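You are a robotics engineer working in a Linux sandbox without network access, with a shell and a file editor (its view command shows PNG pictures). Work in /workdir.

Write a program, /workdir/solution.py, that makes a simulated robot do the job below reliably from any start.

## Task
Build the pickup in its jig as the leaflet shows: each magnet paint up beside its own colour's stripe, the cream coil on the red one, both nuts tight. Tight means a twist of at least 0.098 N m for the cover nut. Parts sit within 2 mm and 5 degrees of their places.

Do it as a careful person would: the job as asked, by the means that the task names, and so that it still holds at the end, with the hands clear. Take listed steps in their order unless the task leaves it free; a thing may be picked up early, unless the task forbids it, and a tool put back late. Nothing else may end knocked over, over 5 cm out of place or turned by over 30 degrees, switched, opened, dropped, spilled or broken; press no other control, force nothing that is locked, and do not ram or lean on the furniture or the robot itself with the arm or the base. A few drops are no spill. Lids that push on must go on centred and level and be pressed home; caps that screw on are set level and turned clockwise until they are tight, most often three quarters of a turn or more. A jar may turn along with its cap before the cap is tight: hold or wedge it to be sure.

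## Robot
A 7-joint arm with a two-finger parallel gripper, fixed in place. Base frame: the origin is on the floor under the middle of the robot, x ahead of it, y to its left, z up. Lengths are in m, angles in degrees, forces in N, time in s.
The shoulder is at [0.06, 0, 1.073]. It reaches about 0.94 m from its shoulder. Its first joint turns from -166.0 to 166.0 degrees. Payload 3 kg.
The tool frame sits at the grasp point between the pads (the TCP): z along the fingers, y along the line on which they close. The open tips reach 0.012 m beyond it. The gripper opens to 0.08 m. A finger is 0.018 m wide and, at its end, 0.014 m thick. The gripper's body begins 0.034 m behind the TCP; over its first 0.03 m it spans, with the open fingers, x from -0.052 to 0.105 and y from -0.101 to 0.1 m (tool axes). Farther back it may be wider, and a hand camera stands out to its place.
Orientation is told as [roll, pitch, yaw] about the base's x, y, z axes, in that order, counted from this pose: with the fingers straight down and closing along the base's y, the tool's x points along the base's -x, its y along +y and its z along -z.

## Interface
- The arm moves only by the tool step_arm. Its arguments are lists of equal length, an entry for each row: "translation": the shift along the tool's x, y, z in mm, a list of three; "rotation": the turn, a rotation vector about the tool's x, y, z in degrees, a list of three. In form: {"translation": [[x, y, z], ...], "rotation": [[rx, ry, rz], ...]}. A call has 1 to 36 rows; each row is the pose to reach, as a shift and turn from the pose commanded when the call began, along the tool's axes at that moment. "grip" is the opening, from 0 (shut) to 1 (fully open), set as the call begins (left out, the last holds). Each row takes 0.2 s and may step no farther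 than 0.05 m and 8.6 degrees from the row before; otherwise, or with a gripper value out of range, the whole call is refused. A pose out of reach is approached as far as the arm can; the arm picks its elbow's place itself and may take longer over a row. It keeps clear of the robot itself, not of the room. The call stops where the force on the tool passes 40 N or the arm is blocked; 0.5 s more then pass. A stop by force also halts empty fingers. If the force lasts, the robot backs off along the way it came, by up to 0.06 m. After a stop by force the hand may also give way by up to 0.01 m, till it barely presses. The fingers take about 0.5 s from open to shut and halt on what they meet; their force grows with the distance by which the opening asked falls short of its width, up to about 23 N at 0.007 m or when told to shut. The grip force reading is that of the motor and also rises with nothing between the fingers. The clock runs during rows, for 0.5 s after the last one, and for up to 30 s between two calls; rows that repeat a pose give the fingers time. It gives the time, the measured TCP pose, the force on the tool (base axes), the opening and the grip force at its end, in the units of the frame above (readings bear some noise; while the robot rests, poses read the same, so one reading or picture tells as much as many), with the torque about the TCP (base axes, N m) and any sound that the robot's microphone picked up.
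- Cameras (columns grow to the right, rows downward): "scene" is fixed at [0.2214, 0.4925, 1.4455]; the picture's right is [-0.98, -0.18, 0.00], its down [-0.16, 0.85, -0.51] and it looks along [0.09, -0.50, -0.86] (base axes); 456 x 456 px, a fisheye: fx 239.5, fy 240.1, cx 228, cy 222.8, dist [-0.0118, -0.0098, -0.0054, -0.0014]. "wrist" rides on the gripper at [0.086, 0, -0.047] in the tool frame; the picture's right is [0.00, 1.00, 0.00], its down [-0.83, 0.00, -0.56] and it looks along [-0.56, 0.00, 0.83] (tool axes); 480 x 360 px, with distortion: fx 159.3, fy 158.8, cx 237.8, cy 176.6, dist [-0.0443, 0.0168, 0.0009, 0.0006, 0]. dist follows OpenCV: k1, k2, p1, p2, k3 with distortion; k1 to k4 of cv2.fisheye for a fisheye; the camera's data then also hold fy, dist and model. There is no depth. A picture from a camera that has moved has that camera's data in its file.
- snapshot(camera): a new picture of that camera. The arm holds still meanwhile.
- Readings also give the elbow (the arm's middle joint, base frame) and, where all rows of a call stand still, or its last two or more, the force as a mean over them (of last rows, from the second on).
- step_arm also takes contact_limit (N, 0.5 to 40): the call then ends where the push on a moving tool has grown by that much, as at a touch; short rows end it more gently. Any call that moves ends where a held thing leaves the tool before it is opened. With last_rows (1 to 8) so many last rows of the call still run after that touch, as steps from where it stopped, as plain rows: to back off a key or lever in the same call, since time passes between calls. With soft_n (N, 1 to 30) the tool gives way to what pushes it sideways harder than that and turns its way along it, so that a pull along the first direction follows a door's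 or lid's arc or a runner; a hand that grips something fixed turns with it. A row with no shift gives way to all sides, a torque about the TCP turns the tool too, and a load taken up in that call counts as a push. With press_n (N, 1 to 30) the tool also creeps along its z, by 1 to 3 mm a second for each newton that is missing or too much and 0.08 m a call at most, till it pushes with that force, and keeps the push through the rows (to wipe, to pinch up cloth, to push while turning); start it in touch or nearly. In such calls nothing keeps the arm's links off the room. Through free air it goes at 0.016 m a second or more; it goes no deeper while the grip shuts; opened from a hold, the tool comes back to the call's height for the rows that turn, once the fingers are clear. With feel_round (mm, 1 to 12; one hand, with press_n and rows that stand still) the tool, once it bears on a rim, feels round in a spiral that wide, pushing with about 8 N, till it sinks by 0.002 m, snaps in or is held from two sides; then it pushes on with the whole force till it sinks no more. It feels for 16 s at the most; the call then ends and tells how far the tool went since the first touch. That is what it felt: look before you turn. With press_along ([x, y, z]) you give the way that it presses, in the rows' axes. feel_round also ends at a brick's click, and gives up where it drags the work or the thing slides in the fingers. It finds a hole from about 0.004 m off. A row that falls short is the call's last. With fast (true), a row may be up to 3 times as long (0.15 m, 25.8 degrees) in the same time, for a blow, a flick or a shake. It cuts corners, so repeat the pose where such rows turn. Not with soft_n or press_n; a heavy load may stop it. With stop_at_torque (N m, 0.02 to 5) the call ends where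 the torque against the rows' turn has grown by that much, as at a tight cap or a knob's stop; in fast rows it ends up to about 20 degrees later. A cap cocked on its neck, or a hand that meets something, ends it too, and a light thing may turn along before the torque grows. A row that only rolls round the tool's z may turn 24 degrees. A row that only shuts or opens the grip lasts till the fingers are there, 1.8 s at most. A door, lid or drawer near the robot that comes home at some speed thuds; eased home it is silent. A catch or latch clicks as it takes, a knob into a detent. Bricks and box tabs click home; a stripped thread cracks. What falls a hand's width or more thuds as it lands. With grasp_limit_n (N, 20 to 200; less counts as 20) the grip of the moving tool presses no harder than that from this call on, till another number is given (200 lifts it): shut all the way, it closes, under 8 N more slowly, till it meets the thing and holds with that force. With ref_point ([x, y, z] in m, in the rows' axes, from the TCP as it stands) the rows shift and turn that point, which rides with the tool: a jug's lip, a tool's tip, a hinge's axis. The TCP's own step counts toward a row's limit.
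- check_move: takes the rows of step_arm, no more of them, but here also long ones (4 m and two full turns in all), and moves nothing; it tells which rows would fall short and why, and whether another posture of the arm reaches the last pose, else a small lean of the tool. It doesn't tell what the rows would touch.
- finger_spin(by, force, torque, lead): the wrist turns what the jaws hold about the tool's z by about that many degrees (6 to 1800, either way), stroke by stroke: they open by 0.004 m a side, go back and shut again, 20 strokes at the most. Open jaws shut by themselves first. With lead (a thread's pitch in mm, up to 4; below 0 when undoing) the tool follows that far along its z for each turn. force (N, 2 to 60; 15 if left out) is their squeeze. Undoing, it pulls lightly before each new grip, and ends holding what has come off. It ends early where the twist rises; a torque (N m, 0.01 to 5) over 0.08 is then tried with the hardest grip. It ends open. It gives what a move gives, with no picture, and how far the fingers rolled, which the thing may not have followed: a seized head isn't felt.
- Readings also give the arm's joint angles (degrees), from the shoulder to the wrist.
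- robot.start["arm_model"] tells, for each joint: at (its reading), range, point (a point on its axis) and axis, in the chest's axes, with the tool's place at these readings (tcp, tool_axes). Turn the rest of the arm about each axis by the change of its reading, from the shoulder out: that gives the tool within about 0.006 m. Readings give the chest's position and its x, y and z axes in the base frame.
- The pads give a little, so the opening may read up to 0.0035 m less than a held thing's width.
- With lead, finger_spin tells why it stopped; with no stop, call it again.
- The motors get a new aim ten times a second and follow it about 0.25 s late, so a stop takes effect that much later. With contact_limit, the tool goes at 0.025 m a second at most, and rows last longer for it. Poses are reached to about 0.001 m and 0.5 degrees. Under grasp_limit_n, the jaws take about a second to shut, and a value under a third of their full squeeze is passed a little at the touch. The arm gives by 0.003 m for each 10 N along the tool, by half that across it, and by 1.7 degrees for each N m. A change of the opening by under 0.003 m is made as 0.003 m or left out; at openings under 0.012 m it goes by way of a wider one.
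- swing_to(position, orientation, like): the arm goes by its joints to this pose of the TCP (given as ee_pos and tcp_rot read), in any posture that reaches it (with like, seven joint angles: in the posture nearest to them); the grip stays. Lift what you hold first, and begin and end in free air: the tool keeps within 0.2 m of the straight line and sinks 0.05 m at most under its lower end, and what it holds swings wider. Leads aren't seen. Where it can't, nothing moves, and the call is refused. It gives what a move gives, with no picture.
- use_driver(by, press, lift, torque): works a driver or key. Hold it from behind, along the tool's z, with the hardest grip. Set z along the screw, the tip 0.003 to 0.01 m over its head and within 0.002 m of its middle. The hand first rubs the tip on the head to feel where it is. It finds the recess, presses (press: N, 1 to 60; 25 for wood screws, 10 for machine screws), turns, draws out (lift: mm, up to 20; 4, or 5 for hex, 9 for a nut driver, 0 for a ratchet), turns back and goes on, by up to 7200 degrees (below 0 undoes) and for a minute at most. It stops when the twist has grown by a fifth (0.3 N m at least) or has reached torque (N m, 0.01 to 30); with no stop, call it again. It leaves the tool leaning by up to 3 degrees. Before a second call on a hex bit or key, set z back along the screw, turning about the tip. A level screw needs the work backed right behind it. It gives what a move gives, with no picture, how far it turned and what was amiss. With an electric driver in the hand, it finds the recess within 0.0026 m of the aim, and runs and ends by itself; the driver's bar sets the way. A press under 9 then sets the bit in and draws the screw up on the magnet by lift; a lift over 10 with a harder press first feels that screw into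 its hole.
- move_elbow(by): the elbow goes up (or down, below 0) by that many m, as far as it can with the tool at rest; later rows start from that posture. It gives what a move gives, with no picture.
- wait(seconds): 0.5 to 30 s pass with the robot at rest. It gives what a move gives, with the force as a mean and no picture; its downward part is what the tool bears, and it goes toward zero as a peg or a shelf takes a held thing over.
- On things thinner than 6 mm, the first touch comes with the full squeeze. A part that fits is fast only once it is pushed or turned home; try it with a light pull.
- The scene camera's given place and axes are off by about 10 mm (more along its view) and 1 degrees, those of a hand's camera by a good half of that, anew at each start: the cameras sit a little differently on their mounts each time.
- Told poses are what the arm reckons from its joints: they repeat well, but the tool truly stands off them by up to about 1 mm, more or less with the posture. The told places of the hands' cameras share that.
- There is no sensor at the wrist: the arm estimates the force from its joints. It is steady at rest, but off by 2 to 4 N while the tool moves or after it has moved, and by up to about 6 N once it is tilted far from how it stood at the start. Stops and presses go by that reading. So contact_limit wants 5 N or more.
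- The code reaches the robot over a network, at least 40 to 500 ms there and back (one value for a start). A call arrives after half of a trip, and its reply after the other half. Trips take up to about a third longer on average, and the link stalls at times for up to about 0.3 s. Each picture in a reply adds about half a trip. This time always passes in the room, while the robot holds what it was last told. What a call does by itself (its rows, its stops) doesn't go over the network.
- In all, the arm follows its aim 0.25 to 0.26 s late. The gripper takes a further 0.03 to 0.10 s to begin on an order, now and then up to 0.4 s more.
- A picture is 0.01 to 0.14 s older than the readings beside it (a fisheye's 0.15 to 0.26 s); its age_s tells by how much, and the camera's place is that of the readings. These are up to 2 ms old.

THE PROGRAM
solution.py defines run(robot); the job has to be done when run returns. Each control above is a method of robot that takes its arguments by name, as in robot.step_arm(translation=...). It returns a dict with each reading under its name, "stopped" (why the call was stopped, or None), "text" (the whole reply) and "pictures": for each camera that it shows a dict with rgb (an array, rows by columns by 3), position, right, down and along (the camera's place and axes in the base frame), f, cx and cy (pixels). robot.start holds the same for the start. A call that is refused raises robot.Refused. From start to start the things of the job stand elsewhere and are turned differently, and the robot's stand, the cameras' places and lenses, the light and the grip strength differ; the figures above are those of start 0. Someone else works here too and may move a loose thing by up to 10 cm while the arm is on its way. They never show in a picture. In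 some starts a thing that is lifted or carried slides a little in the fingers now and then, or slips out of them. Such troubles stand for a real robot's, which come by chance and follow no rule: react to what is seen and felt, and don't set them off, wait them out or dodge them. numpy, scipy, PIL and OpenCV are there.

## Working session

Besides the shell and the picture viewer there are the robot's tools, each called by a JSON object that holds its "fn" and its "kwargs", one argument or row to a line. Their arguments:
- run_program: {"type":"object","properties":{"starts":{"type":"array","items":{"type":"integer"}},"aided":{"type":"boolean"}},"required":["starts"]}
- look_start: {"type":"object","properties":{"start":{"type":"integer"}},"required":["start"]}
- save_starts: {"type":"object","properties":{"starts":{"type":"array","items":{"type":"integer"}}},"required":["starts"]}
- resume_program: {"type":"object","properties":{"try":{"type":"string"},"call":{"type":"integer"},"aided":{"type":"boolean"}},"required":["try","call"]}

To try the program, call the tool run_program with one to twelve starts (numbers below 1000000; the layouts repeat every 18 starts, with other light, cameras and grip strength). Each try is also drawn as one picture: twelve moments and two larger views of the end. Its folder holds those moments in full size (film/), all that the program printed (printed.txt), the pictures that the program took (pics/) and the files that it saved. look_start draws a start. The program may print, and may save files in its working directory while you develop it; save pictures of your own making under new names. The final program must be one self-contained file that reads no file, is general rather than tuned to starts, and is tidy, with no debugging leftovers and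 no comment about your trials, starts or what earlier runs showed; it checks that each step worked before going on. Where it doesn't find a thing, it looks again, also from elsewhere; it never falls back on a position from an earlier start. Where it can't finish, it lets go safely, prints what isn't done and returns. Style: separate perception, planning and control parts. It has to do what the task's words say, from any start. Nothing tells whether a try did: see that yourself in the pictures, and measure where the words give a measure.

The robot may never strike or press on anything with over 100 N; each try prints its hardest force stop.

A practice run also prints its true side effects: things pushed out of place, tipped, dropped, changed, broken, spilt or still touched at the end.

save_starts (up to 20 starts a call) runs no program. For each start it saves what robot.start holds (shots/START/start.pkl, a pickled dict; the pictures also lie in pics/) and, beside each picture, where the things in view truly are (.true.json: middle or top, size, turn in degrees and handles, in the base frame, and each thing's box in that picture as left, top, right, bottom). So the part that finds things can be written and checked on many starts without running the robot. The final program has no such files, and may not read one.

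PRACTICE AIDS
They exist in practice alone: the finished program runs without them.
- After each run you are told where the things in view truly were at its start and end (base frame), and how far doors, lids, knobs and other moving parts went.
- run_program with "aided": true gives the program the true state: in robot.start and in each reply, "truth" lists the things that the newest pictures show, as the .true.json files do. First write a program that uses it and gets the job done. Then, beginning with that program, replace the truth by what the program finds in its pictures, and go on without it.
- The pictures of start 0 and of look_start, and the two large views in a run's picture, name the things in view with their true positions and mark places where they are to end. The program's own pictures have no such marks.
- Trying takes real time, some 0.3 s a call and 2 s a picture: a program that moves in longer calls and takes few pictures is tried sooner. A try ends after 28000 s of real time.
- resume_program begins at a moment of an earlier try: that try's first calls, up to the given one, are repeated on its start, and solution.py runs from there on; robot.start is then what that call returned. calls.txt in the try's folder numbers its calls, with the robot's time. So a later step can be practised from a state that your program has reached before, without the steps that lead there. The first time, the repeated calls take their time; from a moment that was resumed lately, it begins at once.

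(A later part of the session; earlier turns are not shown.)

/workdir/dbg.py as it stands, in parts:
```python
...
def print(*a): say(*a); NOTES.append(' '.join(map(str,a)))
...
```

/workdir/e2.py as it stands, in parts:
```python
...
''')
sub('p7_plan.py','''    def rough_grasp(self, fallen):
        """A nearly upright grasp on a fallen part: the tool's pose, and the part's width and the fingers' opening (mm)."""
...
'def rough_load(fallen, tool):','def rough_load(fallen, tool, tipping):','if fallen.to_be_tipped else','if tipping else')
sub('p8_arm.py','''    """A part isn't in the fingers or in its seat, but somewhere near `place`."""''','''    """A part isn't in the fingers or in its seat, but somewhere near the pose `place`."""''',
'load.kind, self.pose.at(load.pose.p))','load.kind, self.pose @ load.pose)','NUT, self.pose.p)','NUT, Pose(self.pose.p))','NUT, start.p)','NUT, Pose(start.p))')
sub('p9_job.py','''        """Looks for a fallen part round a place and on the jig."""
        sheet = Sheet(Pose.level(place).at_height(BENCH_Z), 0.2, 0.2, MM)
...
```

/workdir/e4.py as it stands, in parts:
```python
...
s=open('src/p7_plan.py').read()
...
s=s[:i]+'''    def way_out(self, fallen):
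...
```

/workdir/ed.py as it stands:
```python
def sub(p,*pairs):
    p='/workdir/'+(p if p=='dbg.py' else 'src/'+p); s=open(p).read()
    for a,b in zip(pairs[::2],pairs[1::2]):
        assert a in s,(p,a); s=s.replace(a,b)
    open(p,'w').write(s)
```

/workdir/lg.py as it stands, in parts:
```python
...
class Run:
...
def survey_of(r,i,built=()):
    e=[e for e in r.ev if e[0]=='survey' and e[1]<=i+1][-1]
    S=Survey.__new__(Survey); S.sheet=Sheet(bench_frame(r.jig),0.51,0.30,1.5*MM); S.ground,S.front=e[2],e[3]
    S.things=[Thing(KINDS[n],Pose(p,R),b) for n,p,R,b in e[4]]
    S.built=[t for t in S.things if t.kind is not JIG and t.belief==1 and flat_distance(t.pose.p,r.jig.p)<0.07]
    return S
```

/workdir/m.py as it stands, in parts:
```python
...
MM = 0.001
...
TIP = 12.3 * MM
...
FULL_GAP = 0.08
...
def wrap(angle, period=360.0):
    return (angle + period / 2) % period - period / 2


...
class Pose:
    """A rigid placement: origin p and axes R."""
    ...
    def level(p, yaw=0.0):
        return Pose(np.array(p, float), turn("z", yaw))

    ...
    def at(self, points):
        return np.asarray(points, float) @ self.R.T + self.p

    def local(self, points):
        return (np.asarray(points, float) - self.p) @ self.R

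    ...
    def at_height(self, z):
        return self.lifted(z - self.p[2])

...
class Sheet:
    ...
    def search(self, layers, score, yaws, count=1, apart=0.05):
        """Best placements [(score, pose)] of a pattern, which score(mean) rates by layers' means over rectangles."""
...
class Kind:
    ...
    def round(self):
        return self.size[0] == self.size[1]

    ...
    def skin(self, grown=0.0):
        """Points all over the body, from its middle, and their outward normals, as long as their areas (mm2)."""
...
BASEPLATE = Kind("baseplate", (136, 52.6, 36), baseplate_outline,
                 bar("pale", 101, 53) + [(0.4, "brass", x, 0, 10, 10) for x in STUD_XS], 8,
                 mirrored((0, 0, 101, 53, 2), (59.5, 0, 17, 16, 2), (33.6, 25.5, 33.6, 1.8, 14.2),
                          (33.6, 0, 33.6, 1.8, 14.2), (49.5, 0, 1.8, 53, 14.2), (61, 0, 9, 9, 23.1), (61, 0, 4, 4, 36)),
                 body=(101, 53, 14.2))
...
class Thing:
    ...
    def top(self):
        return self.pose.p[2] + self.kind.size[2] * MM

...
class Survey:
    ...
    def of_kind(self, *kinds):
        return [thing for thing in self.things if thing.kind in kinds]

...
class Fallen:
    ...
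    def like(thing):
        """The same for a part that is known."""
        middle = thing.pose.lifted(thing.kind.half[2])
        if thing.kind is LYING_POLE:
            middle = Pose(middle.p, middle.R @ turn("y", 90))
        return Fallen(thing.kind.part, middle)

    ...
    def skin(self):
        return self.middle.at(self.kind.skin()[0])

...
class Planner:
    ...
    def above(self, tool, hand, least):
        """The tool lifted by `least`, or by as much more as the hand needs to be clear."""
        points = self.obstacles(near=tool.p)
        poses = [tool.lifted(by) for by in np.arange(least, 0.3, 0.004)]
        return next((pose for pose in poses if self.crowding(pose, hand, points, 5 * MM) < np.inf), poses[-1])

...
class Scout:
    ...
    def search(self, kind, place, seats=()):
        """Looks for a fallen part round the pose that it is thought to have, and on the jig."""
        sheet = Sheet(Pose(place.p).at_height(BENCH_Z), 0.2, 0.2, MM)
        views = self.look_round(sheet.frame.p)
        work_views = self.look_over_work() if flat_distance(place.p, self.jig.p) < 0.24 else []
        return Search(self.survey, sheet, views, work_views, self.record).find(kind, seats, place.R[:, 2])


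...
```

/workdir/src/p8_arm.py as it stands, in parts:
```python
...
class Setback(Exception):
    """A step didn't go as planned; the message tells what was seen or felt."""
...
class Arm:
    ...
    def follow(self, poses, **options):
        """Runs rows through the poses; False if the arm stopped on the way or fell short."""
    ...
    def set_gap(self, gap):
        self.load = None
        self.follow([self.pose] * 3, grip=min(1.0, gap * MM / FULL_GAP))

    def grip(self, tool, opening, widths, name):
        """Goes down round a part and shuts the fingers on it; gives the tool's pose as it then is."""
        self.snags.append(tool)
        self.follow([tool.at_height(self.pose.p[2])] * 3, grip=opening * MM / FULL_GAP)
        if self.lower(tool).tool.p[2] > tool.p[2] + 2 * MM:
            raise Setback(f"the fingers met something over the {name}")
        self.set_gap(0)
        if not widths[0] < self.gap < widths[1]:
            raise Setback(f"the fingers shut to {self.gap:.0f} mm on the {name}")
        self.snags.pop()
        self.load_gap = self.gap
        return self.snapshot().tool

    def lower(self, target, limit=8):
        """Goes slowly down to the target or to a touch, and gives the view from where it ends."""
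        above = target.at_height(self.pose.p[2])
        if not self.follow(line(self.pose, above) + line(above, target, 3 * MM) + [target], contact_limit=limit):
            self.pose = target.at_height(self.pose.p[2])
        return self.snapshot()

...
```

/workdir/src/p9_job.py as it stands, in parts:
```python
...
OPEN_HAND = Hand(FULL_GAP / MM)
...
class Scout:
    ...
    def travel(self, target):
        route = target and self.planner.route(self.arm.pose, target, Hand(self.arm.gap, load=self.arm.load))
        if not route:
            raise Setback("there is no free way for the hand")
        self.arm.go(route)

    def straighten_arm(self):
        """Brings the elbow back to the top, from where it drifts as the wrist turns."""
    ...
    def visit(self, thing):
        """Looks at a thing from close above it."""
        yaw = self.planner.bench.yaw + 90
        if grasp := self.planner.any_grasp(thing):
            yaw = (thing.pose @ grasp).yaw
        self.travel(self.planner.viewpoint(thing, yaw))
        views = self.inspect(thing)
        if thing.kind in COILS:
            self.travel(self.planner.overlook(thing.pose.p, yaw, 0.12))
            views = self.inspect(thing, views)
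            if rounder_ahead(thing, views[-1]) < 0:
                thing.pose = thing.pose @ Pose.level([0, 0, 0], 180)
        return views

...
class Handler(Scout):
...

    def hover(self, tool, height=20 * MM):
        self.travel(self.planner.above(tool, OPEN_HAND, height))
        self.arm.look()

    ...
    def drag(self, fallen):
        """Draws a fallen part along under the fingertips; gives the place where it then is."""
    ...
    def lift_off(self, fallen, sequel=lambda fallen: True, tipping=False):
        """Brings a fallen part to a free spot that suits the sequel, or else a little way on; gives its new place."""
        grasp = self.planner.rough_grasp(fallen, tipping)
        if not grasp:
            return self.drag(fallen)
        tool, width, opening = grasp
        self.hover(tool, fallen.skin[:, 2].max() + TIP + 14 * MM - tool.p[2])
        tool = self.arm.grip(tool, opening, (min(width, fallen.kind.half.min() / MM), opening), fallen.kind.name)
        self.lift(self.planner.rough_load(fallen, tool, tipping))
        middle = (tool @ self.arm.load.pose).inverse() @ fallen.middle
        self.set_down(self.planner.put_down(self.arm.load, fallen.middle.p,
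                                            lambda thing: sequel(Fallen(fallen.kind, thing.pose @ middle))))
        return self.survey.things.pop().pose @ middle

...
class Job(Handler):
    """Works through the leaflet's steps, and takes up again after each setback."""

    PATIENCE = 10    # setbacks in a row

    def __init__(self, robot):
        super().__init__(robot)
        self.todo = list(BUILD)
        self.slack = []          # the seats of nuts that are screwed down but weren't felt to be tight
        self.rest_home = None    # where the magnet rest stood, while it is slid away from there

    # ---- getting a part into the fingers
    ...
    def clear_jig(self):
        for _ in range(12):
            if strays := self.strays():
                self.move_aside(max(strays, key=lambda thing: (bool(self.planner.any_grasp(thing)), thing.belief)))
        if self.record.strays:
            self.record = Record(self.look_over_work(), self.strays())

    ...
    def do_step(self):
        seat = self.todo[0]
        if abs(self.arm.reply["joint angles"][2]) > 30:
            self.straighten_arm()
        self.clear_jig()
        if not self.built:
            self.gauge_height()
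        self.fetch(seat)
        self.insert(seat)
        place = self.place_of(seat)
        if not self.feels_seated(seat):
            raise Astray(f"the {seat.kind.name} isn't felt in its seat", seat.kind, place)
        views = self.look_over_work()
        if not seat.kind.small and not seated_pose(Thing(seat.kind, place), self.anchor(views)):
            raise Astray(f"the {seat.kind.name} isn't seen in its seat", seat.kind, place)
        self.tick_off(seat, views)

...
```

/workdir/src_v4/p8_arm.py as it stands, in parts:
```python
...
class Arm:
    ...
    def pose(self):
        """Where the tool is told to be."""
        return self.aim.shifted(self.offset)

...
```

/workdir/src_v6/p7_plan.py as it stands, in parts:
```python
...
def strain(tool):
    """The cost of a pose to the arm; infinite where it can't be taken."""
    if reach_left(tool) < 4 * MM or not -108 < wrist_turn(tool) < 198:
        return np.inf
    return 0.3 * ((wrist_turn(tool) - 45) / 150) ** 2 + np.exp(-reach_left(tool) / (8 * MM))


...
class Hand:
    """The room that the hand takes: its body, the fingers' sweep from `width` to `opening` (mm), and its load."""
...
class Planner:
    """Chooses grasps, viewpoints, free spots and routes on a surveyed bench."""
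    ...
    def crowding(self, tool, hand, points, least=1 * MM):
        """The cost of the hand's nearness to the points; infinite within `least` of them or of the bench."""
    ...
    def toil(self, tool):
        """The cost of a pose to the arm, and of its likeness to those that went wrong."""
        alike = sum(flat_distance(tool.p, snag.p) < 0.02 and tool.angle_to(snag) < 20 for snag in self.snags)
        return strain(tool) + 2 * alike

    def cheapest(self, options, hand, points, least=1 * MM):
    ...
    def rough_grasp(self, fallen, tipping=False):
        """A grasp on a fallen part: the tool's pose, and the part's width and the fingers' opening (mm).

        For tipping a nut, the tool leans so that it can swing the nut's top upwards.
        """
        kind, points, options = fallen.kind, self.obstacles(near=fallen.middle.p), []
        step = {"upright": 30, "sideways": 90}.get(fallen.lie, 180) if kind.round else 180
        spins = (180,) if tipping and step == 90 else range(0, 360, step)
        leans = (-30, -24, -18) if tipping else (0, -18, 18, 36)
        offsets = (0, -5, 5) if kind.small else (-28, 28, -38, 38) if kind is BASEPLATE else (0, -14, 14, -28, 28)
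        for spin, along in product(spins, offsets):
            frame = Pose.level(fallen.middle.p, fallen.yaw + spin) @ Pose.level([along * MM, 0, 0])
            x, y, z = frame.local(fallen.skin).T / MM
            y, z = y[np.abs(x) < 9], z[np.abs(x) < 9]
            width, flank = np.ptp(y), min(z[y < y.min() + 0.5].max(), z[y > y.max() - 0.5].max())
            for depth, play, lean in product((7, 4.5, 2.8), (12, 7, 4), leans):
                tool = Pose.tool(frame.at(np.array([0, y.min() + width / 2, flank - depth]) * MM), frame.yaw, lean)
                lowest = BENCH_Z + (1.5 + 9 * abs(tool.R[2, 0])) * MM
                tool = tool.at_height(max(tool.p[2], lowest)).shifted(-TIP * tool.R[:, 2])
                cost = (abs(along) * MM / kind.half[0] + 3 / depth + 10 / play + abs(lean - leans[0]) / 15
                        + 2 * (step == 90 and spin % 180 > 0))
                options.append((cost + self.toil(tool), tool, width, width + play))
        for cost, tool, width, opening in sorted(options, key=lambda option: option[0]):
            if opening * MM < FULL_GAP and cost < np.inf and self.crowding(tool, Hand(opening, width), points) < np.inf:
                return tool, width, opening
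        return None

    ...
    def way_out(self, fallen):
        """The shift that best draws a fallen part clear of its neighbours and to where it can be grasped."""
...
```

View /workdir/v/a.png

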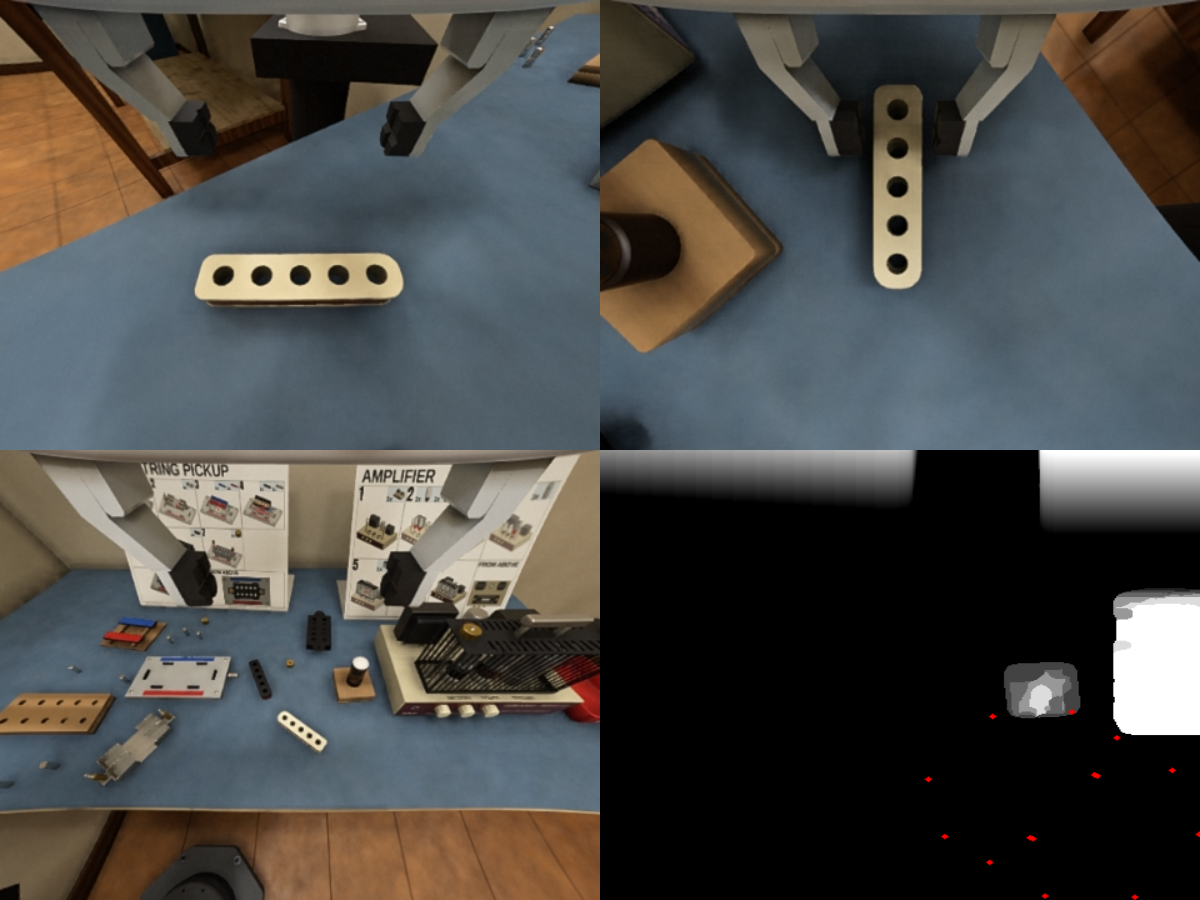

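```bash
cd /workdir && python3 - <<'E'
import glob,re,collections
C=collections.Counter(); S=collections.Counter(); runs=0; per=[]
for d in sorted(glob.glob('runs/0[2-4]*/trace.txt')):
    n=int(d[5:8])
    if n<25: continue
    L=open(d).read().split('\n')
    if len(L)<150: continue
    runs+=1; last=None; s=[]; k=0
    for l in L:
        m=re.search(r'seen ([a-z ]+) \d shown',l)
        if m: last=m[1]
        if ' gap ' in l and 'grasp [' in l: C[last]+=1; k+=1
        if 'SLIP at' in l: S[last]+=1; s.append(f'{last[:5]}@{k}')
    if s: per.append((d[5:-10],s))
print(runs,{k:(S[k],v) for k,v in C.items()})
for p in per: print(*p)
E
```

```text
45 {'pole piece': (17, 460), 'baseplate': (6, 57), 'red magnet': (2, 64), 'blue magnet': (3, 64), 'black coil': (1, 55), 'cream coil': (3, 55), 'cover': (0, 38), 'nut': (4, 81), 'magnet rest': (0, 10), 'lying pole piece': (1, 40)}
025_start2 ['pole @15']
027_start108 ['blue @6', 'blue @6', 'blue @6']
027_start111 ['pole @1']
028_start1019 ['red m@2', 'pole @8']
028_start1020 ['cream@6']
031_start1023 ['pole @13', 'pole @15', 'pole @16']
031_start1025 ['cream@6', 'pole @16', 'lying@19', 'nut@24']
031_start1033 ['black@6']
031_start1036 ['basep@1', 'pole @15', 'nut@22']
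035_start1047 ['pole @18', 'pole @19']
038_start1048 ['cream@12', 'pole @19', 'nut@30']
038_start1058 ['basep@3', 'red m@6']
043_start1053 ['pole @10']
043_start1058 ['pole @1', 'pole @16']
043_start1063 ['pole @8', 'nut@25']
047_start1078 ['pole @16']
047_start1080 ['basep@2', 'basep@3', 'basep@4']
047_start1082 ['basep@2', 'pole @9']
```

```bash
cd /workdir && python3 - <<'E'
from ed import sub
sub('p8_arm.py','''        self.snags.append(tool)
        self.follow([tool.at_height(self.pose.p[2])] * 3, grip=opening * MM / FULL_GAP)
        if self.lower(tool).tool.p[2] > tool.p[2] + 2 * MM:
            raise Setback(f"the fingers met something over the {name}")
        self.set_gap(0)
        if not widths[0] < self.gap < widths[1]:
            raise Setback(f"the fingers shut to {self.gap:.0f} mm on the {name}")
        self.snags.pop()
''','''        self.follow([tool.at_height(self.pose.p[2])] * 3, grip=opening * MM / FULL_GAP)
        if self.lower(tool).tool.p[2] > tool.p[2] + 2 * MM:
            self.snags += [tool, tool @ Pose.level([0, 0, 0], 180)]
            raise Setback(f"the fingers met something over the {name}")
        self.set_gap(0)
        if not widths[0] < self.gap < widths[1]:
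            self.snags.append(tool)
            raise Setback(f"the fingers shut to {self.gap:.0f} mm on the {name}")
''')
sub('p7_plan.py','''        return strain(tool) + 2 * alike
''','''        return strain(tool) + (2 * alike if alike < 2 else np.inf)
''','''                options.append((cost + self.toil(tool), tool, width, width + play))
        for cost, tool, width, opening in sorted(options, key=lambda option: option[0]):
            if opening * MM < FULL_GAP and cost < np.inf and self.crowding(tool, Hand(opening, width), points) < np.inf:
''','''                if (toil := self.toil(tool)) < 1.5:
                    options.append((cost + toil, tool, width, width + play))
        for _, tool, width, opening in sorted(options, key=lambda option: option[0]):
            if opening * MM < FULL_GAP and self.crowding(tool, Hand(opening, width), points) < np.inf:
''')
sub('p9_job.py','''        """Looks at a thing from close above it."""
''','''        """Looks at a thing from close above it."""
        if abs(self.arm.reply["joint angles"][2]) > 30:
            self.straighten_arm()
''','''        if abs(self.arm.reply["joint angles"][2]) > 30:
            self.straighten_arm()
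        self.clear_jig()
''','''        self.clear_jig()
''','PATIENCE = 10','PATIENCE = 15')
E
sh mk.sh; cat drop.py; cat > t70.py <<'E'
from lg import *
r=Run(47,1080); S=survey_of(r,161); t=S.of_kind(BASEPLATE)[0]; S.things.remove(t); snags=[]; P=Planner(S,snags); f=Fallen.like(t)
for k in range(4):
    g=P.rough_grasp(f)
    if not g: break
    print((r.jig.local(g[0].at([0,0,TIP]))*1000).round(1),round(g[0].tilt),round(wrap(g[0].yaw-r.jig.yaw)),g[1:]); snags+=[g[0],g[0]@Pose.level([0,0,0],180)]
sh=P.way_out(f); d=P.drag(f,sh); print(r.jig.R.T@sh*1000,(r.jig.local(d.at([0,0,TIP]))*1000).round(1),round(d.tilt),round(wrap(d.yaw-r.jig.yaw)))
E
python3 t70.py
```

```text
DROP.update({POLE:0.5,NUT:1,RED_MAGNET:1,BLUE_MAGNET:1,BLACK_COIL:1,CREAM_COIL:1,BASEPLATE:1,COVER:1})
_stock=Job.take_stock
def stock(j):
    if j.survey and not j.lacking() and 'dropped' in NOTES[-1]: return
    _stock(j)
Job.take_stock=stock
[-52.  -94.6  -7.2] 0 -176 (np.float64(53.00000000000003), np.float64(57.00000000000003))
[ 27.065 -12.941   0.   ] [-24.1 -92.4   2.2] 0 135
```

```bash
cd /workdir && python3 - <<'E'
from ed import sub
sub('p9_job.py','''    def hover(self, tool, height=20 * MM):
        self.travel(self.planner.above(tool, OPEN_HAND, height))
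''','''    def hover(self, tool, depth=0.0):
        """Comes to rest over a pose whose fingertips lie `depth` under a part's top."""
        self.travel(self.planner.above(tool, OPEN_HAND, depth + 26 * MM))
''','fallen.skin[:, 2].max() + TIP + 14 * MM - tool.p[2])','fallen.skin[:, 2].max() + TIP - tool.p[2])')
E
sh bld.sh drop.py; python3 -c "import solution"
```

```text
(no output)
```

{"fn": "run_program", "kwargs": {
  "starts": [1080,120,121,122],
  "aided": true
}}

```text
start 1080: the program ran to its end; ended at 1819 s after 969 calls; force stops 0; side effects: none; picture: runs/048_start1080/film.png
truly, at the start (base frame, m): baseplate middle [0.312, 0.402, 0.758], turned 144.0 degrees; red magnet middle [0.283, 0.62, 0.757], turned -43.0 degrees; cream coil middle [0.411, 0.239, 0.747], turned 138.0 degrees; blue magnet middle [0.32, 0.66, 0.757], turned -43.0 degrees; black coil middle [0.494, 0.247, 0.747], turned 145.0 degrees; pole piece middle [0.343, 0.776, 0.75], turned 97.0 degrees; pole piece middle [0.465, 0.435, 0.762], turned -87.0 degrees; pole piece middle [0.369, 0.305, 0.75], turned 88.0 degrees; pole piece middle [0.426, 0.632, 0.75], turned -116.0 degrees; pickup cover middle [0.572, 0.374, 0.748], turned -9.0 degrees; cover nut middle [0.703, 0.417, 0.745], turned -130.0 degrees; cover nut middle [0.742, 0.382, 0.745], turned 174.0 degrees; cage nut middle [0.734, 0.11, 0.905], turned -45.0 degrees; burnt valve middle [0.658, 0.209, 0.786], turned -45.0 degrees; valve holder middle [0.658, 0.209, 0.75], turned -41.0 degrees; rectifier valve middle [0.761, 0.083, 0.843], turned -45.0 degrees
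truly, at the end (base frame, m): pickup cover middle [0.423, 0.472, 0.769], turned -45.0 degrees; cover nut middle [0.466, 0.43, 0.783], turned -112.0 degrees; cover nut middle [0.379, 0.515, 0.783], turned 146.0 degrees; pickup leaflet middle [0.614, 0.664, 0.873], turned -48.0 degrees; magnet rest middle [0.302, 0.64, 0.747], turned -43.0 degrees; pole holder middle [0.218, 0.557, 0.748], turned -45.0 degrees; burnt valve middle [0.658, 0.209, 0.786], turned -45.0 degrees; valve holder middle [0.658, 0.209, 0.75], turned -41.0 degrees
['1x SLIP baseplate step 0', '1x Setback: the baseplate has slipped from the fingers', '1x Setback: the black coil stops short of its seat', '1x The pickup is built.']
END todo 0 calls 969 pics 348 t 1818.4 MB 669 cpu 85

start 120: the program ran to its end; ended at 2676 s after 1640 calls; force stops 0; side effects: none; picture: runs/048_start120/film.png
truly, at the start (base frame, m): baseplate middle [0.249, 0.449, 0.758], turned -17.0 degrees; red magnet middle [0.184, 0.739, 0.757], turned -42.0 degrees; cream coil middle [0.365, 0.269, 0.747], turned -52.0 degrees; blue magnet middle [0.22, 0.779, 0.757], turned -42.0 degrees; black coil middle [0.411, 0.425, 0.747], turned -34.0 degrees; pole piece middle [0.172, 0.531, 0.75], turned -134.0 degrees; pole piece middle [0.291, 0.635, 0.762], turned 132.0 degrees; pole piece middle [0.066, 0.579, 0.75], turned -60.0 degrees; pole piece middle [0.29, 0.317, 0.75], turned -155.0 degrees; pole piece middle [0.266, 0.824, 0.75], turned 78.0 degrees; pole piece middle [0.357, 0.658, 0.75], turned 65.0 degrees; pole piece middle [0.133, 0.482, 0.75], turned -72.0 degrees; pole piece middle [0.119, 0.805, 0.75], turned -171.0 degrees; pole piece middle [0.017, 0.605, 0.75], turned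 160.0 degrees; pickup cover middle [0.577, 0.455, 0.748], turned 110.0 degrees; cover nut middle [0.453, 0.594, 0.745], turned 11.0 degrees
truly, at the end (base frame, m): baseplate middle [0.317, 0.578, 0.77], turned -45.0 degrees; red magnet middle [0.308, 0.568, 0.757], turned 135.0 degrees; cream coil middle [0.365, 0.269, 0.747], turned -52.0 degrees; blue magnet middle [0.326, 0.588, 0.757], turned -45.0 degrees; black coil middle [0.434, 0.482, 0.751], turned -135.0 degrees; pole piece middle [0.172, 0.531, 0.75], turned -134.0 degrees; pole piece middle [-0.019, 0.727, 0.75], turned 35.0 degrees; pole piece middle [0.29, 0.317, 0.75], turned -155.0 degrees; pole piece middle [0.266, 0.824, 0.75], turned 78.0 degrees; pole piece middle [0.478, 0.733, 0.745], turned -135.0 degrees; pole piece middle [0.133, 0.482, 0.75], turned -72.0 degrees; pole piece middle [0.119, 0.805, 0.75], turned -171.0 degrees; pickup cover middle [0.577, 0.455, 0.748], turned 110.0 degrees; cover nut middle [0.453, 0.594, 0.745], turned 11.0 degrees; cover nut middle [0.601, 0.557, 0.745], turned 82.0 degrees; pickup leaflet middle [0.574, 0.78, 0.873], turned -48.0 degrees
['1x SLIP baseplate step 0', '1x Setback: the baseplate has slipped from the fingers', '1x DROP red magnet', '3x Setback: dropped', '1x SLIP red magnet step 1', '1x Setback: the red magnet has slipped from the fingers', '1x DROP blue magnet', '1x SLIP blue magnet step 2', '1x Setback: the blue magnet has slipped from the fingers', '1x DROP black coil', '14x Setback: no black coil is to be seen', '1x Not done: fitting a black coil, fitting a cream coil, fitting a pole p']
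END todo 15 calls 1640 pics 686 t 2675.9 MB 709 cpu 590

start 121: the program ran to its end; ended at 3934 s after 2619 calls; force stops 0; side effects: none; picture: runs/048_start121/film.png
truly, at the start (base frame, m): baseplate middle [0.407, 0.139, 0.758], turned -35.0 degrees; red magnet middle [0.39, 0.483, 0.757], turned -59.0 degrees; cream coil middle [0.531, 0.069, 0.747], turned -99.0 degrees; blue magnet middle [0.436, 0.511, 0.757], turned -59.0 degrees; black coil middle [0.569, 0.154, 0.747], turned -59.0 degrees; pole piece middle [0.574, 0.321, 0.762], turned -92.0 degrees; pole piece middle [0.311, 0.565, 0.75], turned -86.0 degrees; pole piece middle [0.272, 0.525, 0.75], turned -170.0 degrees; pole piece middle [0.5, 0.448, 0.75], turned -122.0 degrees; pole piece middle [0.591, 0.399, 0.75], turned -142.0 degrees; pole piece middle [0.433, 0.21, 0.75], turned -147.0 degrees; pole piece middle [0.385, 0.661, 0.75], turned 143.0 degrees; pole piece middle [0.29, 0.625, 0.75], turned -143.0 degrees; pole piece middle [0.347, 0.228, 0.75], turned -25.0 degrees; pickup cover middle [0.66, 0.224, 0.748], turned -44.0 degrees; cover nut middle [0.653, 0.331, 0.745], turned -136.0 degrees
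truly, at the end (base frame, m): baseplate middle [0.494, 0.331, 0.77], turned -45.0 degrees; red magnet middle [0.486, 0.322, 0.757], turned 135.0 degrees; cream coil middle [0.486, 0.322, 0.767], turned -45.0 degrees; black coil middle [0.504, 0.34, 0.767], turned -45.0 degrees; pole piece middle [0.568, 0.309, 0.757], turned -25.0 degrees; pole piece middle [0.341, 0.408, 0.761], turned 131.0 degrees; pickup cover middle [0.66, 0.224, 0.748], turned -44.0 degrees; cover nut middle [0.653, 0.331, 0.745], turned -136.0 degrees; cover nut middle [0.606, 0.195, 0.745], turned -165.0 degrees; pickup leaflet middle [0.769, 0.436, 0.873], turned -48.0 degrees; magnet rest middle [0.413, 0.498, 0.747], turned -59.0 degrees; pole holder middle [0.289, 0.416, 0.748], turned -45.0 degrees; burnt valve middle [0.728, 0.068, 0.786], turned -45.0 degrees; valve holder middle [0.728, 0.068, 0.75], turned -41.0 degrees
['1x DROP baseplate', '10x Setback: dropped', '1x Setback: stopped in row 6: the arm was blocked; the commanded pose is ', '1x DROP red magnet', '1x DROP blue magnet', '1x DROP black coil', '1x DROP cream coil', "2x Setback: the pole piece isn't where it was seen", '5x DROP pole piece', '1x SLIP pole piece step 10', '1x Setback: the pole piece has slipped from the fingers', '3x Setback: the fingers met something over the pole piece', '13x Setback: no pole piece is to be seen', '1x Setback: the fingers shut to 0 mm on the pole piece', '1x Not done: fitting a pole piece, fitting a pole piece, fitting a cover,']
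END todo 5 calls 2619 pics 1041 t 3934.3 MB 725 cpu 651

start 122: the program ran to its end; ended at 5197 s after 2580 calls; force stops 0; side effects: none; picture: runs/048_start122/film.png
truly, at the start (base frame, m): baseplate middle [0.502, 0.455, 0.758], turned -94.0 degrees; red magnet middle [0.723, 0.522, 0.757], turned -117.0 degrees; cream coil middle [0.53, 0.148, 0.747], turned -150.0 degrees; blue magnet middle [0.771, 0.497, 0.757], turned -117.0 degrees; black coil middle [0.615, 0.135, 0.747], turned -76.0 degrees; pole piece middle [0.552, 0.235, 0.75], turned 94.0 degrees; pole piece middle [0.556, 0.203, 0.75], turned -68.0 degrees; pole piece middle [0.647, 0.542, 0.75], turned 50.0 degrees; pole piece middle [0.678, 0.613, 0.75], turned -118.0 degrees; pole piece middle [0.775, 0.158, 0.75], turned -128.0 degrees; pole piece middle [0.575, 0.629, 0.75], turned -5.0 degrees; pole piece middle [0.502, 0.56, 0.75], turned -70.0 degrees; pole piece middle [0.528, 0.265, 0.75], turned -98.0 degrees; pole piece middle [0.597, 0.363, 0.75], turned -17.0 degrees; pole piece middle [0.68, 0.278, 0.762], turned 20.0 degrees; pickup cover middle [0.708, 0.07, 0.748], turned -97.0 degrees
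truly, at the end (base frame, m): baseplate middle [0.683, 0.285, 0.77], turned 90.0 degrees; red magnet middle [0.671, 0.285, 0.757], turned -90.0 degrees; cream coil middle [0.671, 0.285, 0.767], turned -90.0 degrees; black coil middle [0.696, 0.285, 0.767], turned -90.0 degrees; pole piece middle [0.647, 0.542, 0.75], turned 50.0 degrees; pole piece middle [0.678, 0.613, 0.75], turned -118.0 degrees; pole piece middle [0.578, 0.285, 0.75], turned -174.0 degrees; pole piece middle [0.532, 0.346, 0.745], turned -180.0 degrees; pole piece middle [0.749, 0.17, 0.745], turned 57.0 degrees; pickup cover middle [0.708, 0.07, 0.748], turned -97.0 degrees; cover nut middle [0.797, 0.234, 0.745], turned 65.0 degrees; cover nut middle [0.796, 0.011, 0.745], turned -176.0 degrees; pole holder middle [0.598, 0.49, 0.748], turned -90.0 degrees; magnet rest middle [0.747, 0.51, 0.747], turned -117.0 degrees; pickup leaflet middle [0.95, 0.277, 0.873], turned -89.0 degrees; burnt valve middle [0.663, -0.067, 0.786], turned -90.0 degrees
['1x DROP baseplate', '8x Setback: dropped', '1x DROP red magnet', '1x DROP blue magnet', '1x DROP black coil', '3x Setback: no black coil is to be seen', '1x DROP cream coil', '3x DROP pole piece', '14x Setback: the pole piece stops short of its seat', '1x Not done: fitting a pole piece, fitting a pole piece, fitting a pole p']
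END todo 9 calls 2580 pics 1053 t 5196.4 MB 724 cpu 598
```

```bash
cd /workdir; F='lower off|straighten|look_over_bench|! step_arm stopped in row [0-9]*: the force on the tool changed'; grep -A24 "DROP black" runs/048_start120/trace.txt | grep -Ev "$F" | cut -c1-200; echo; grep -B12 -A6 "stops short" runs/048_start1080/trace.txt | cut -c1-200; sed -n 75,230p src/p6_lost.py
```

```text
[617|253] DROP black coil [-19.  34.  35.]
[618|253] Setback: dropped
[618|253] recover
[621|253]  retrieve
[642|263]      FOUND black coil [-10.  78.   1.] upright z [ 0.03 -0.1   0.99] bench False down False | true [-1.1 -1.8 -1.5] tilt 90 yaw 0
[642|263]   lift_off
[650|266]    set_down
[652|267]       held black coil [ 3.  -0.5  0.2] tilt 89 vs 0 yaw -179
[654|268]        held black coil [ 3.  -0.7  0.5] tilt 89 vs 0 yaw -180
[678|278]      FOUND black coil [150.  42.  -1.] sideways z [-0.71  0.7  -0.  ] bench True down False | true [ 0.4  0.4 -0.2] tilt 90 yaw 0
[678|278]   topple
[708|290]      FOUND black coil [170.  43.  -1.] sideways z [ 0.72 -0.69  0.  ] bench True down False | true [ 0.6  0.6 -0.2] tilt 90 yaw 0
[708|290]   topple
[738|302]      FOUND black coil [147.  43.  -1.] sideways z [ 0.72 -0.69  0.  ] bench True down False | true [ 0.7 -0.4 -0.2] tilt 90 yaw 0
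[738|302]   topple
[768|314]      FOUND black coil [135.  42.  -1.] sideways z [ 0.73 -0.69  0.  ] bench True down False | true [ 0.9 -0.3 -0.2] tilt 90 yaw -1
[768|314]   topple
[798|326]      FOUND black coil [152.  43.  -1.] sideways z [ 0.73 -0.68  0.  ] bench True down False | true [ 0.3  0.  -0.2] tilt 90 yaw 0

[302|124]     way round -1.60 -180
[304|125]       seen black coil 3 shown 0.87 moved [-0. -0.] -0.0 | true [-0.6 -0.9  0. ] 0.4 tilt 0
[307|126]    lower off [ 0.16 -0.13  0.01]
[309|127]     gap 21.8 N 33.9 grasp [ 0.   0.  19.3] tilt 0
[310|127] insert black coil(0, 12.8, 8)
[312|128]    held black coil [0.1 0.7 2.2] tilt 0 vs 0 yaw 0
[313|128]     ! step_arm stopped in row 7: the force on the tool changed by as much as was aske F [-0.8, 1.0, 1.7] gap 0.0216 []
[314|129]     held black coil [0.1 1.  1.9] tilt 0 vs 0 yaw 0
[314|129]  lower off [ 0.59 -0.3   3.44]
[314|129]  feel_in
[315|129]     ! step_arm stopped in row 3: it sank and bears again, or is held from two sides;  F [-0.6, 1.4, 1.4] gap 0.0216 ['the tool went since the first touch: [-0.0011, -0.0011, 0.0002]']
[316|130]     held black coil [0.4 1.1 2.2] tilt 1 vs 1 yaw 0
[316|130] Setback: the black coil stops short of its seat
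[316|130] recover
[317|130]  set_down
[319|131]     held black coil [0.5 1.2 2.2] tilt 0 vs 0 yaw 0
[320|131]      ! step_arm stopped in row 7: the force on the tool changed by as much as was aske F [0.1, 0.5, 1.6] gap 0.0216 []
[321|132]      held black coil [0.6 0.9 2.5] tilt 0 vs 0 yaw 0
[321|132]   lower off [0.29 0.3  2.98]

    def __init__(self, view, earlier, sheet, heights, labels):
        self.view, self.sheet, self.eye = view, sheet, view.camera.p
        self.foot = sheet.index(self.eye)
        self.depth, label = self.cast(heights, labels)
        colours, seen = sheet.lay(view)
        tint = tint_of(cv2.GaussianBlur(colours, (0, 0), 0.7))
        seen &= np.linalg.norm(sheet.points - self.eye, axis=-1) < 0.36
        self.evidence = np.zeros(seen.shape, np.float32)
        for plain, leeway in ((BARE, 0.1), (WOODEN, 0.2)):
            cells = seen & sheet.shrunk(label == plain, 2 * MM)
            if cells.any():
                stray = np.linalg.norm((tint[cells] - np.median(tint[cells], 0))[:, 1:], axis=1)
                self.evidence[cells] = 2 * ramp(stray, leeway, 2 * leeway) - 1
        if earlier:
            cells = seen & ~sheet.shrunk(label != WORK, 2 * MM) & sheet.shrunk(label != UNKNOWN, 2 * MM)
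            before = tint_of(cv2.GaussianBlur(sheet.lay(earlier)[0], (0, 0), 0.7))
            jostled = np.clip(tint, cv2.erode(before, sheet.disc(2 * MM)), cv2.dilate(before, sheet.disc(2 * MM)))
            self.evidence[cells] = sum(ramp(np.linalg.norm((tint - was)[cells] * (1, 2, 2), axis=1), 0.1, 0.3)
                                       for was in (before, jostled)) - 1
        self.evidence = cv2.GaussianBlur(self.evidence, (0, 0), 1.0)

    def nearness(self, z):
        return (self.eye[2] - z) / (self.eye[2] - BENCH_Z)

    def cast(self, heights, labels):
        """The height and label at which each line of sight first meets something known."""
        depth, label = np.full(heights.shape, BENCH_Z), labels.copy()
        for z in BENCH_Z + np.r_[1.5:50:1.5, 55:140:10] * MM:
            scale = self.nearness(z)
            zoom, flags = np.c_[scale * np.eye(2), (1 - scale) * self.foot], cv2.INTER_NEAREST | cv2.WARP_INVERSE_MAP
            there, what = (cv2.warpAffine(layer, zoom, heights.shape[::-1], flags=flags) for layer in (heights, labels))
            depth[there >= z], label[there >= z] = z, what[there >= z]
        return depth, label

    def says(self, points):
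        """The evidence for each point; none where it would be hidden."""
        cells = self.sheet.cells(self.foot + (self.sheet.index(points) - self.foot) / self.nearness(points[..., 2:]))
        return self.evidence[cells] * (points[..., 2] > self.depth[cells] - 1.5 * MM)


class Search:
    """Fits a part's body to all that the views show beyond what is known to be there."""

    def __init__(self, survey, sheet, views, work_views, record):
        self.sheet = sheet
        ground = survey.ground[survey.sheet.cells(survey.sheet.index(sheet.points))].astype(np.float32)
        walls = cv2.dilate(ground * (ground > BENCH_Z + 30 * MM), sheet.disc(12 * MM))
        self.heights = np.maximum(ground, walls)
        labels = np.where(np.abs(self.heights - BENCH_Z) < MM, BARE, UNKNOWN).astype(np.uint8)
        fixtures = {JIG: WORK, HOLDER: WOODEN, REST: WOODEN}
        for thing in survey.things + record.strays:
            label = WORK if thing in survey.built else fixtures.get(thing.kind, UNKNOWN)
            for cells, top in thing.plan(sheet):
                cells &= self.heights < top
                self.heights[cells], labels[cells] = top, label
        self.floor = np.maximum(self.heights, BENCH_Z) + (walls > 0)    # nothing comes to rest on the walls
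        pairs = [(view, None) for view in views] + list(zip(work_views, record.views))
        self.witnesses = [witness for witness in (Witness(*pair, sheet, self.heights, labels) for pair in pairs)
                          if witness.evidence.any()]

    def shown(self, skin, middles, axes):
        """For each placement, the areas (mm2) of its outlines that the views bear out, and that they speak of."""
        points, normals = (np.einsum("hij,nj->hni", axes, vectors).astype(np.float32) for vectors in skin)
        points += middles[:, None]
        borne, spoken = 0.0, 1.0
        for witness in self.witnesses:
            towards = witness.eye - middles
            towards /= np.linalg.norm(towards, axis=1, keepdims=True)
            areas = np.maximum(np.einsum("hni,hi->hn", normals, towards), 0)
            evidence = witness.says(points) * areas
            borne, spoken = borne + evidence.sum(1), spoken + np.abs(evidence).sum(1)
        return borne, spoken

    def rate(self, kind, middles, axes):
        """High where the body fills what is shown and stands free of the rest."""
        return 1.4 * self.shown(kind.skin(), middles, axes)[0] - 0.4 * self.shown(kind.skin(3.0), middles, axes)[0]

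    def resting(self, kind, middles, axes):
        """The middles at the heights at which the bodies bear on what is under them."""
        points = np.einsum("hij,nj->hni", axes, kind.skin(-1.5)[0])
        under = self.floor[self.sheet.cells(self.sheet.index(points + middles[:, None]))]
        return np.c_[middles[:, :2], (under - points[..., 2]).max(1) + 1.5 * MM]

    def seeds(self, kind):
        """Rough placements (middles, axes), the likeliest first."""
        points = np.dstack([self.sheet.points[..., :2], self.floor])
        votes = np.max([sum(witness.says(points + rise * MM * UP) for witness in self.witnesses)
                        for rise in (5, 14)], 0)
        votes = cv2.GaussianBlur(votes.astype(np.float32), (0, 0), 0.6 * kind.half[1] / self.sheet.cell)
        spots = [points[spot] for _, spot in self.sheet.peaks(votes, 40, 0.8 * kind.half[1])]
        ways = [turn("xz", (roll, yaw)) for roll in (0, 90) for yaw in range(0, 180, 30 if kind.round else 12)]
        middles, axes = map(np.array, zip(*product(spots, ways)))
        middles = self.resting(kind, middles, axes)
        order = np.argsort(-self.shown(kind.skin(), middles, axes)[0])
        return middles[order], axes[order]

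    def refine(self, kind, start, level):
        """Climbs from a placement to the best one near it, tipping it or not; gives its rating and the placement."""
        chance, best, middle, axes, sunk = np.random.default_rng(0), -np.inf, start.p, start.R, 0.0
        reach = kind.half[1:].max() / 2
        swing = reach / kind.half[[1, 0, 0]].clip(kind.half[2])
        for spread in np.geomspace(1, 0.1, 12):
            steps = spread * chance.normal(size=(50, 6)) * (chance.random((50, 6)) < 0.6)
            if level:
                tried = Rotation.from_rotvec(steps[:, 5:] * swing[2] * UP).as_matrix() @ axes
                sinks = np.zeros(len(steps))
            else:
                tried = axes @ Rotation.from_rotvec(steps[:, 3:] * swing).as_matrix()
                sinks = sunk + steps[:, 2] * reach / 2
            middles = self.resting(kind, middle + steps[:, :3] * reach, tried) - sinks[:, None] * UP
            ratings = self.rate(kind, middles, tried) - 15 * np.abs(sinks) / MM
            if ratings[k := ratings.argmax()] > best:
                best, middle, axes, sunk = ratings[k], middles[k], tried[k], sinks[k]
        return best, Pose(middle, axes)

    def find(self, kind, seats=(), top=UP):
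        """The part as it lies, or None; it may have dropped into one of the seats, and its top may face as given."""
        starts = []
        for start in map(Pose, *self.seeds(kind)):
            if len(starts) < 4 and all(flat_distance(start.p, other.p) > 2 * kind.half[1]
                                       or abs(start.R[:, 2] @ other.R[:, 2]) < 0.6 for other in starts):
                starts.append(start)
        level = [self.refine(kind, start, True) for start in starts]
        tipped = [self.refine(kind, start, False) for _, start in level]
        seated = [(self.rate(kind, place.p[None], place.R[None])[0], place)
                  for place in (seat.lifted(kind.half[2]) for seat in seats)]
        options = [(favour * rating, rating, pose) for favour, found in ((1.15, seated), (1.1, level), (1, tipped))
                   for rating, pose in found]
        _, rating, middle = max(options, key=lambda option: option[0])
        (borne,), (spoken,) = self.shown(kind.skin(), middle.p[None], middle.R[None])
        least = 3 if any(map(Fallen(kind, middle).is_at, seats)) else 8
        if borne < max(0.25 * spoken, least * kind.half[0] * kind.half[1] / MM ** 2) or kind.small and rating < borne:
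            return None
        if kind is NUT:
            middle = self.nut_by_edges(middle)
        return Fallen(kind, max(middle, middle @ OVERTURNED,
                                key=lambda way: self.paint_on(kind, way) if kind in MAGNETS else way.R[:, 2] @ top))

    def nut_by_edges(self, middle):
        """A nut's pose from its rims and hole, as its bulk is much the same whichever way up it is."""
        views = sorted((witness.view for witness in self.witnesses if witness.view.sees(middle.p)),
                       key=lambda view: np.linalg.norm(view.camera.p - middle.p))[:5]
        ways = np.array([middle.R, np.eye(3)] + [turn("xz", (90, yaw)) for yaw in range(0, 180, 30)])
        starts = map(Pose, self.resting(NUT, np.tile(middle.p, (len(ways), 1)), ways), ways)
        pose, met = max((fit_pose(views, tumbled_nut_outline, start, (3, 3, 3, 20, 20, 0)) for start in starts),
                        key=lambda fit: fit[1])
        return pose if met > 0.45 else middle

    def paint_on(self, magnet, middle):
        """How much of a magnet's +z face shows paint; a middling share if no view shows that face."""
        face = middle.at([(x, 0, magnet.half[2]) for x in np.linspace(-0.03, 0.03, 7)])
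        views = [witness.view for witness in self.witnesses if witness.view.sees(face).all()
                 and middle.local(witness.eye)[2] > 0.2 * np.linalg.norm(witness.eye - middle.p)]
        tints = [tint_of(view.sample(view.project(face[None]))) - view.bench_tint for view in views]
        return materials_of(np.vstack(tints))["red" if magnet is RED_MAGNET else "blue"].mean() if views else 0.4
```

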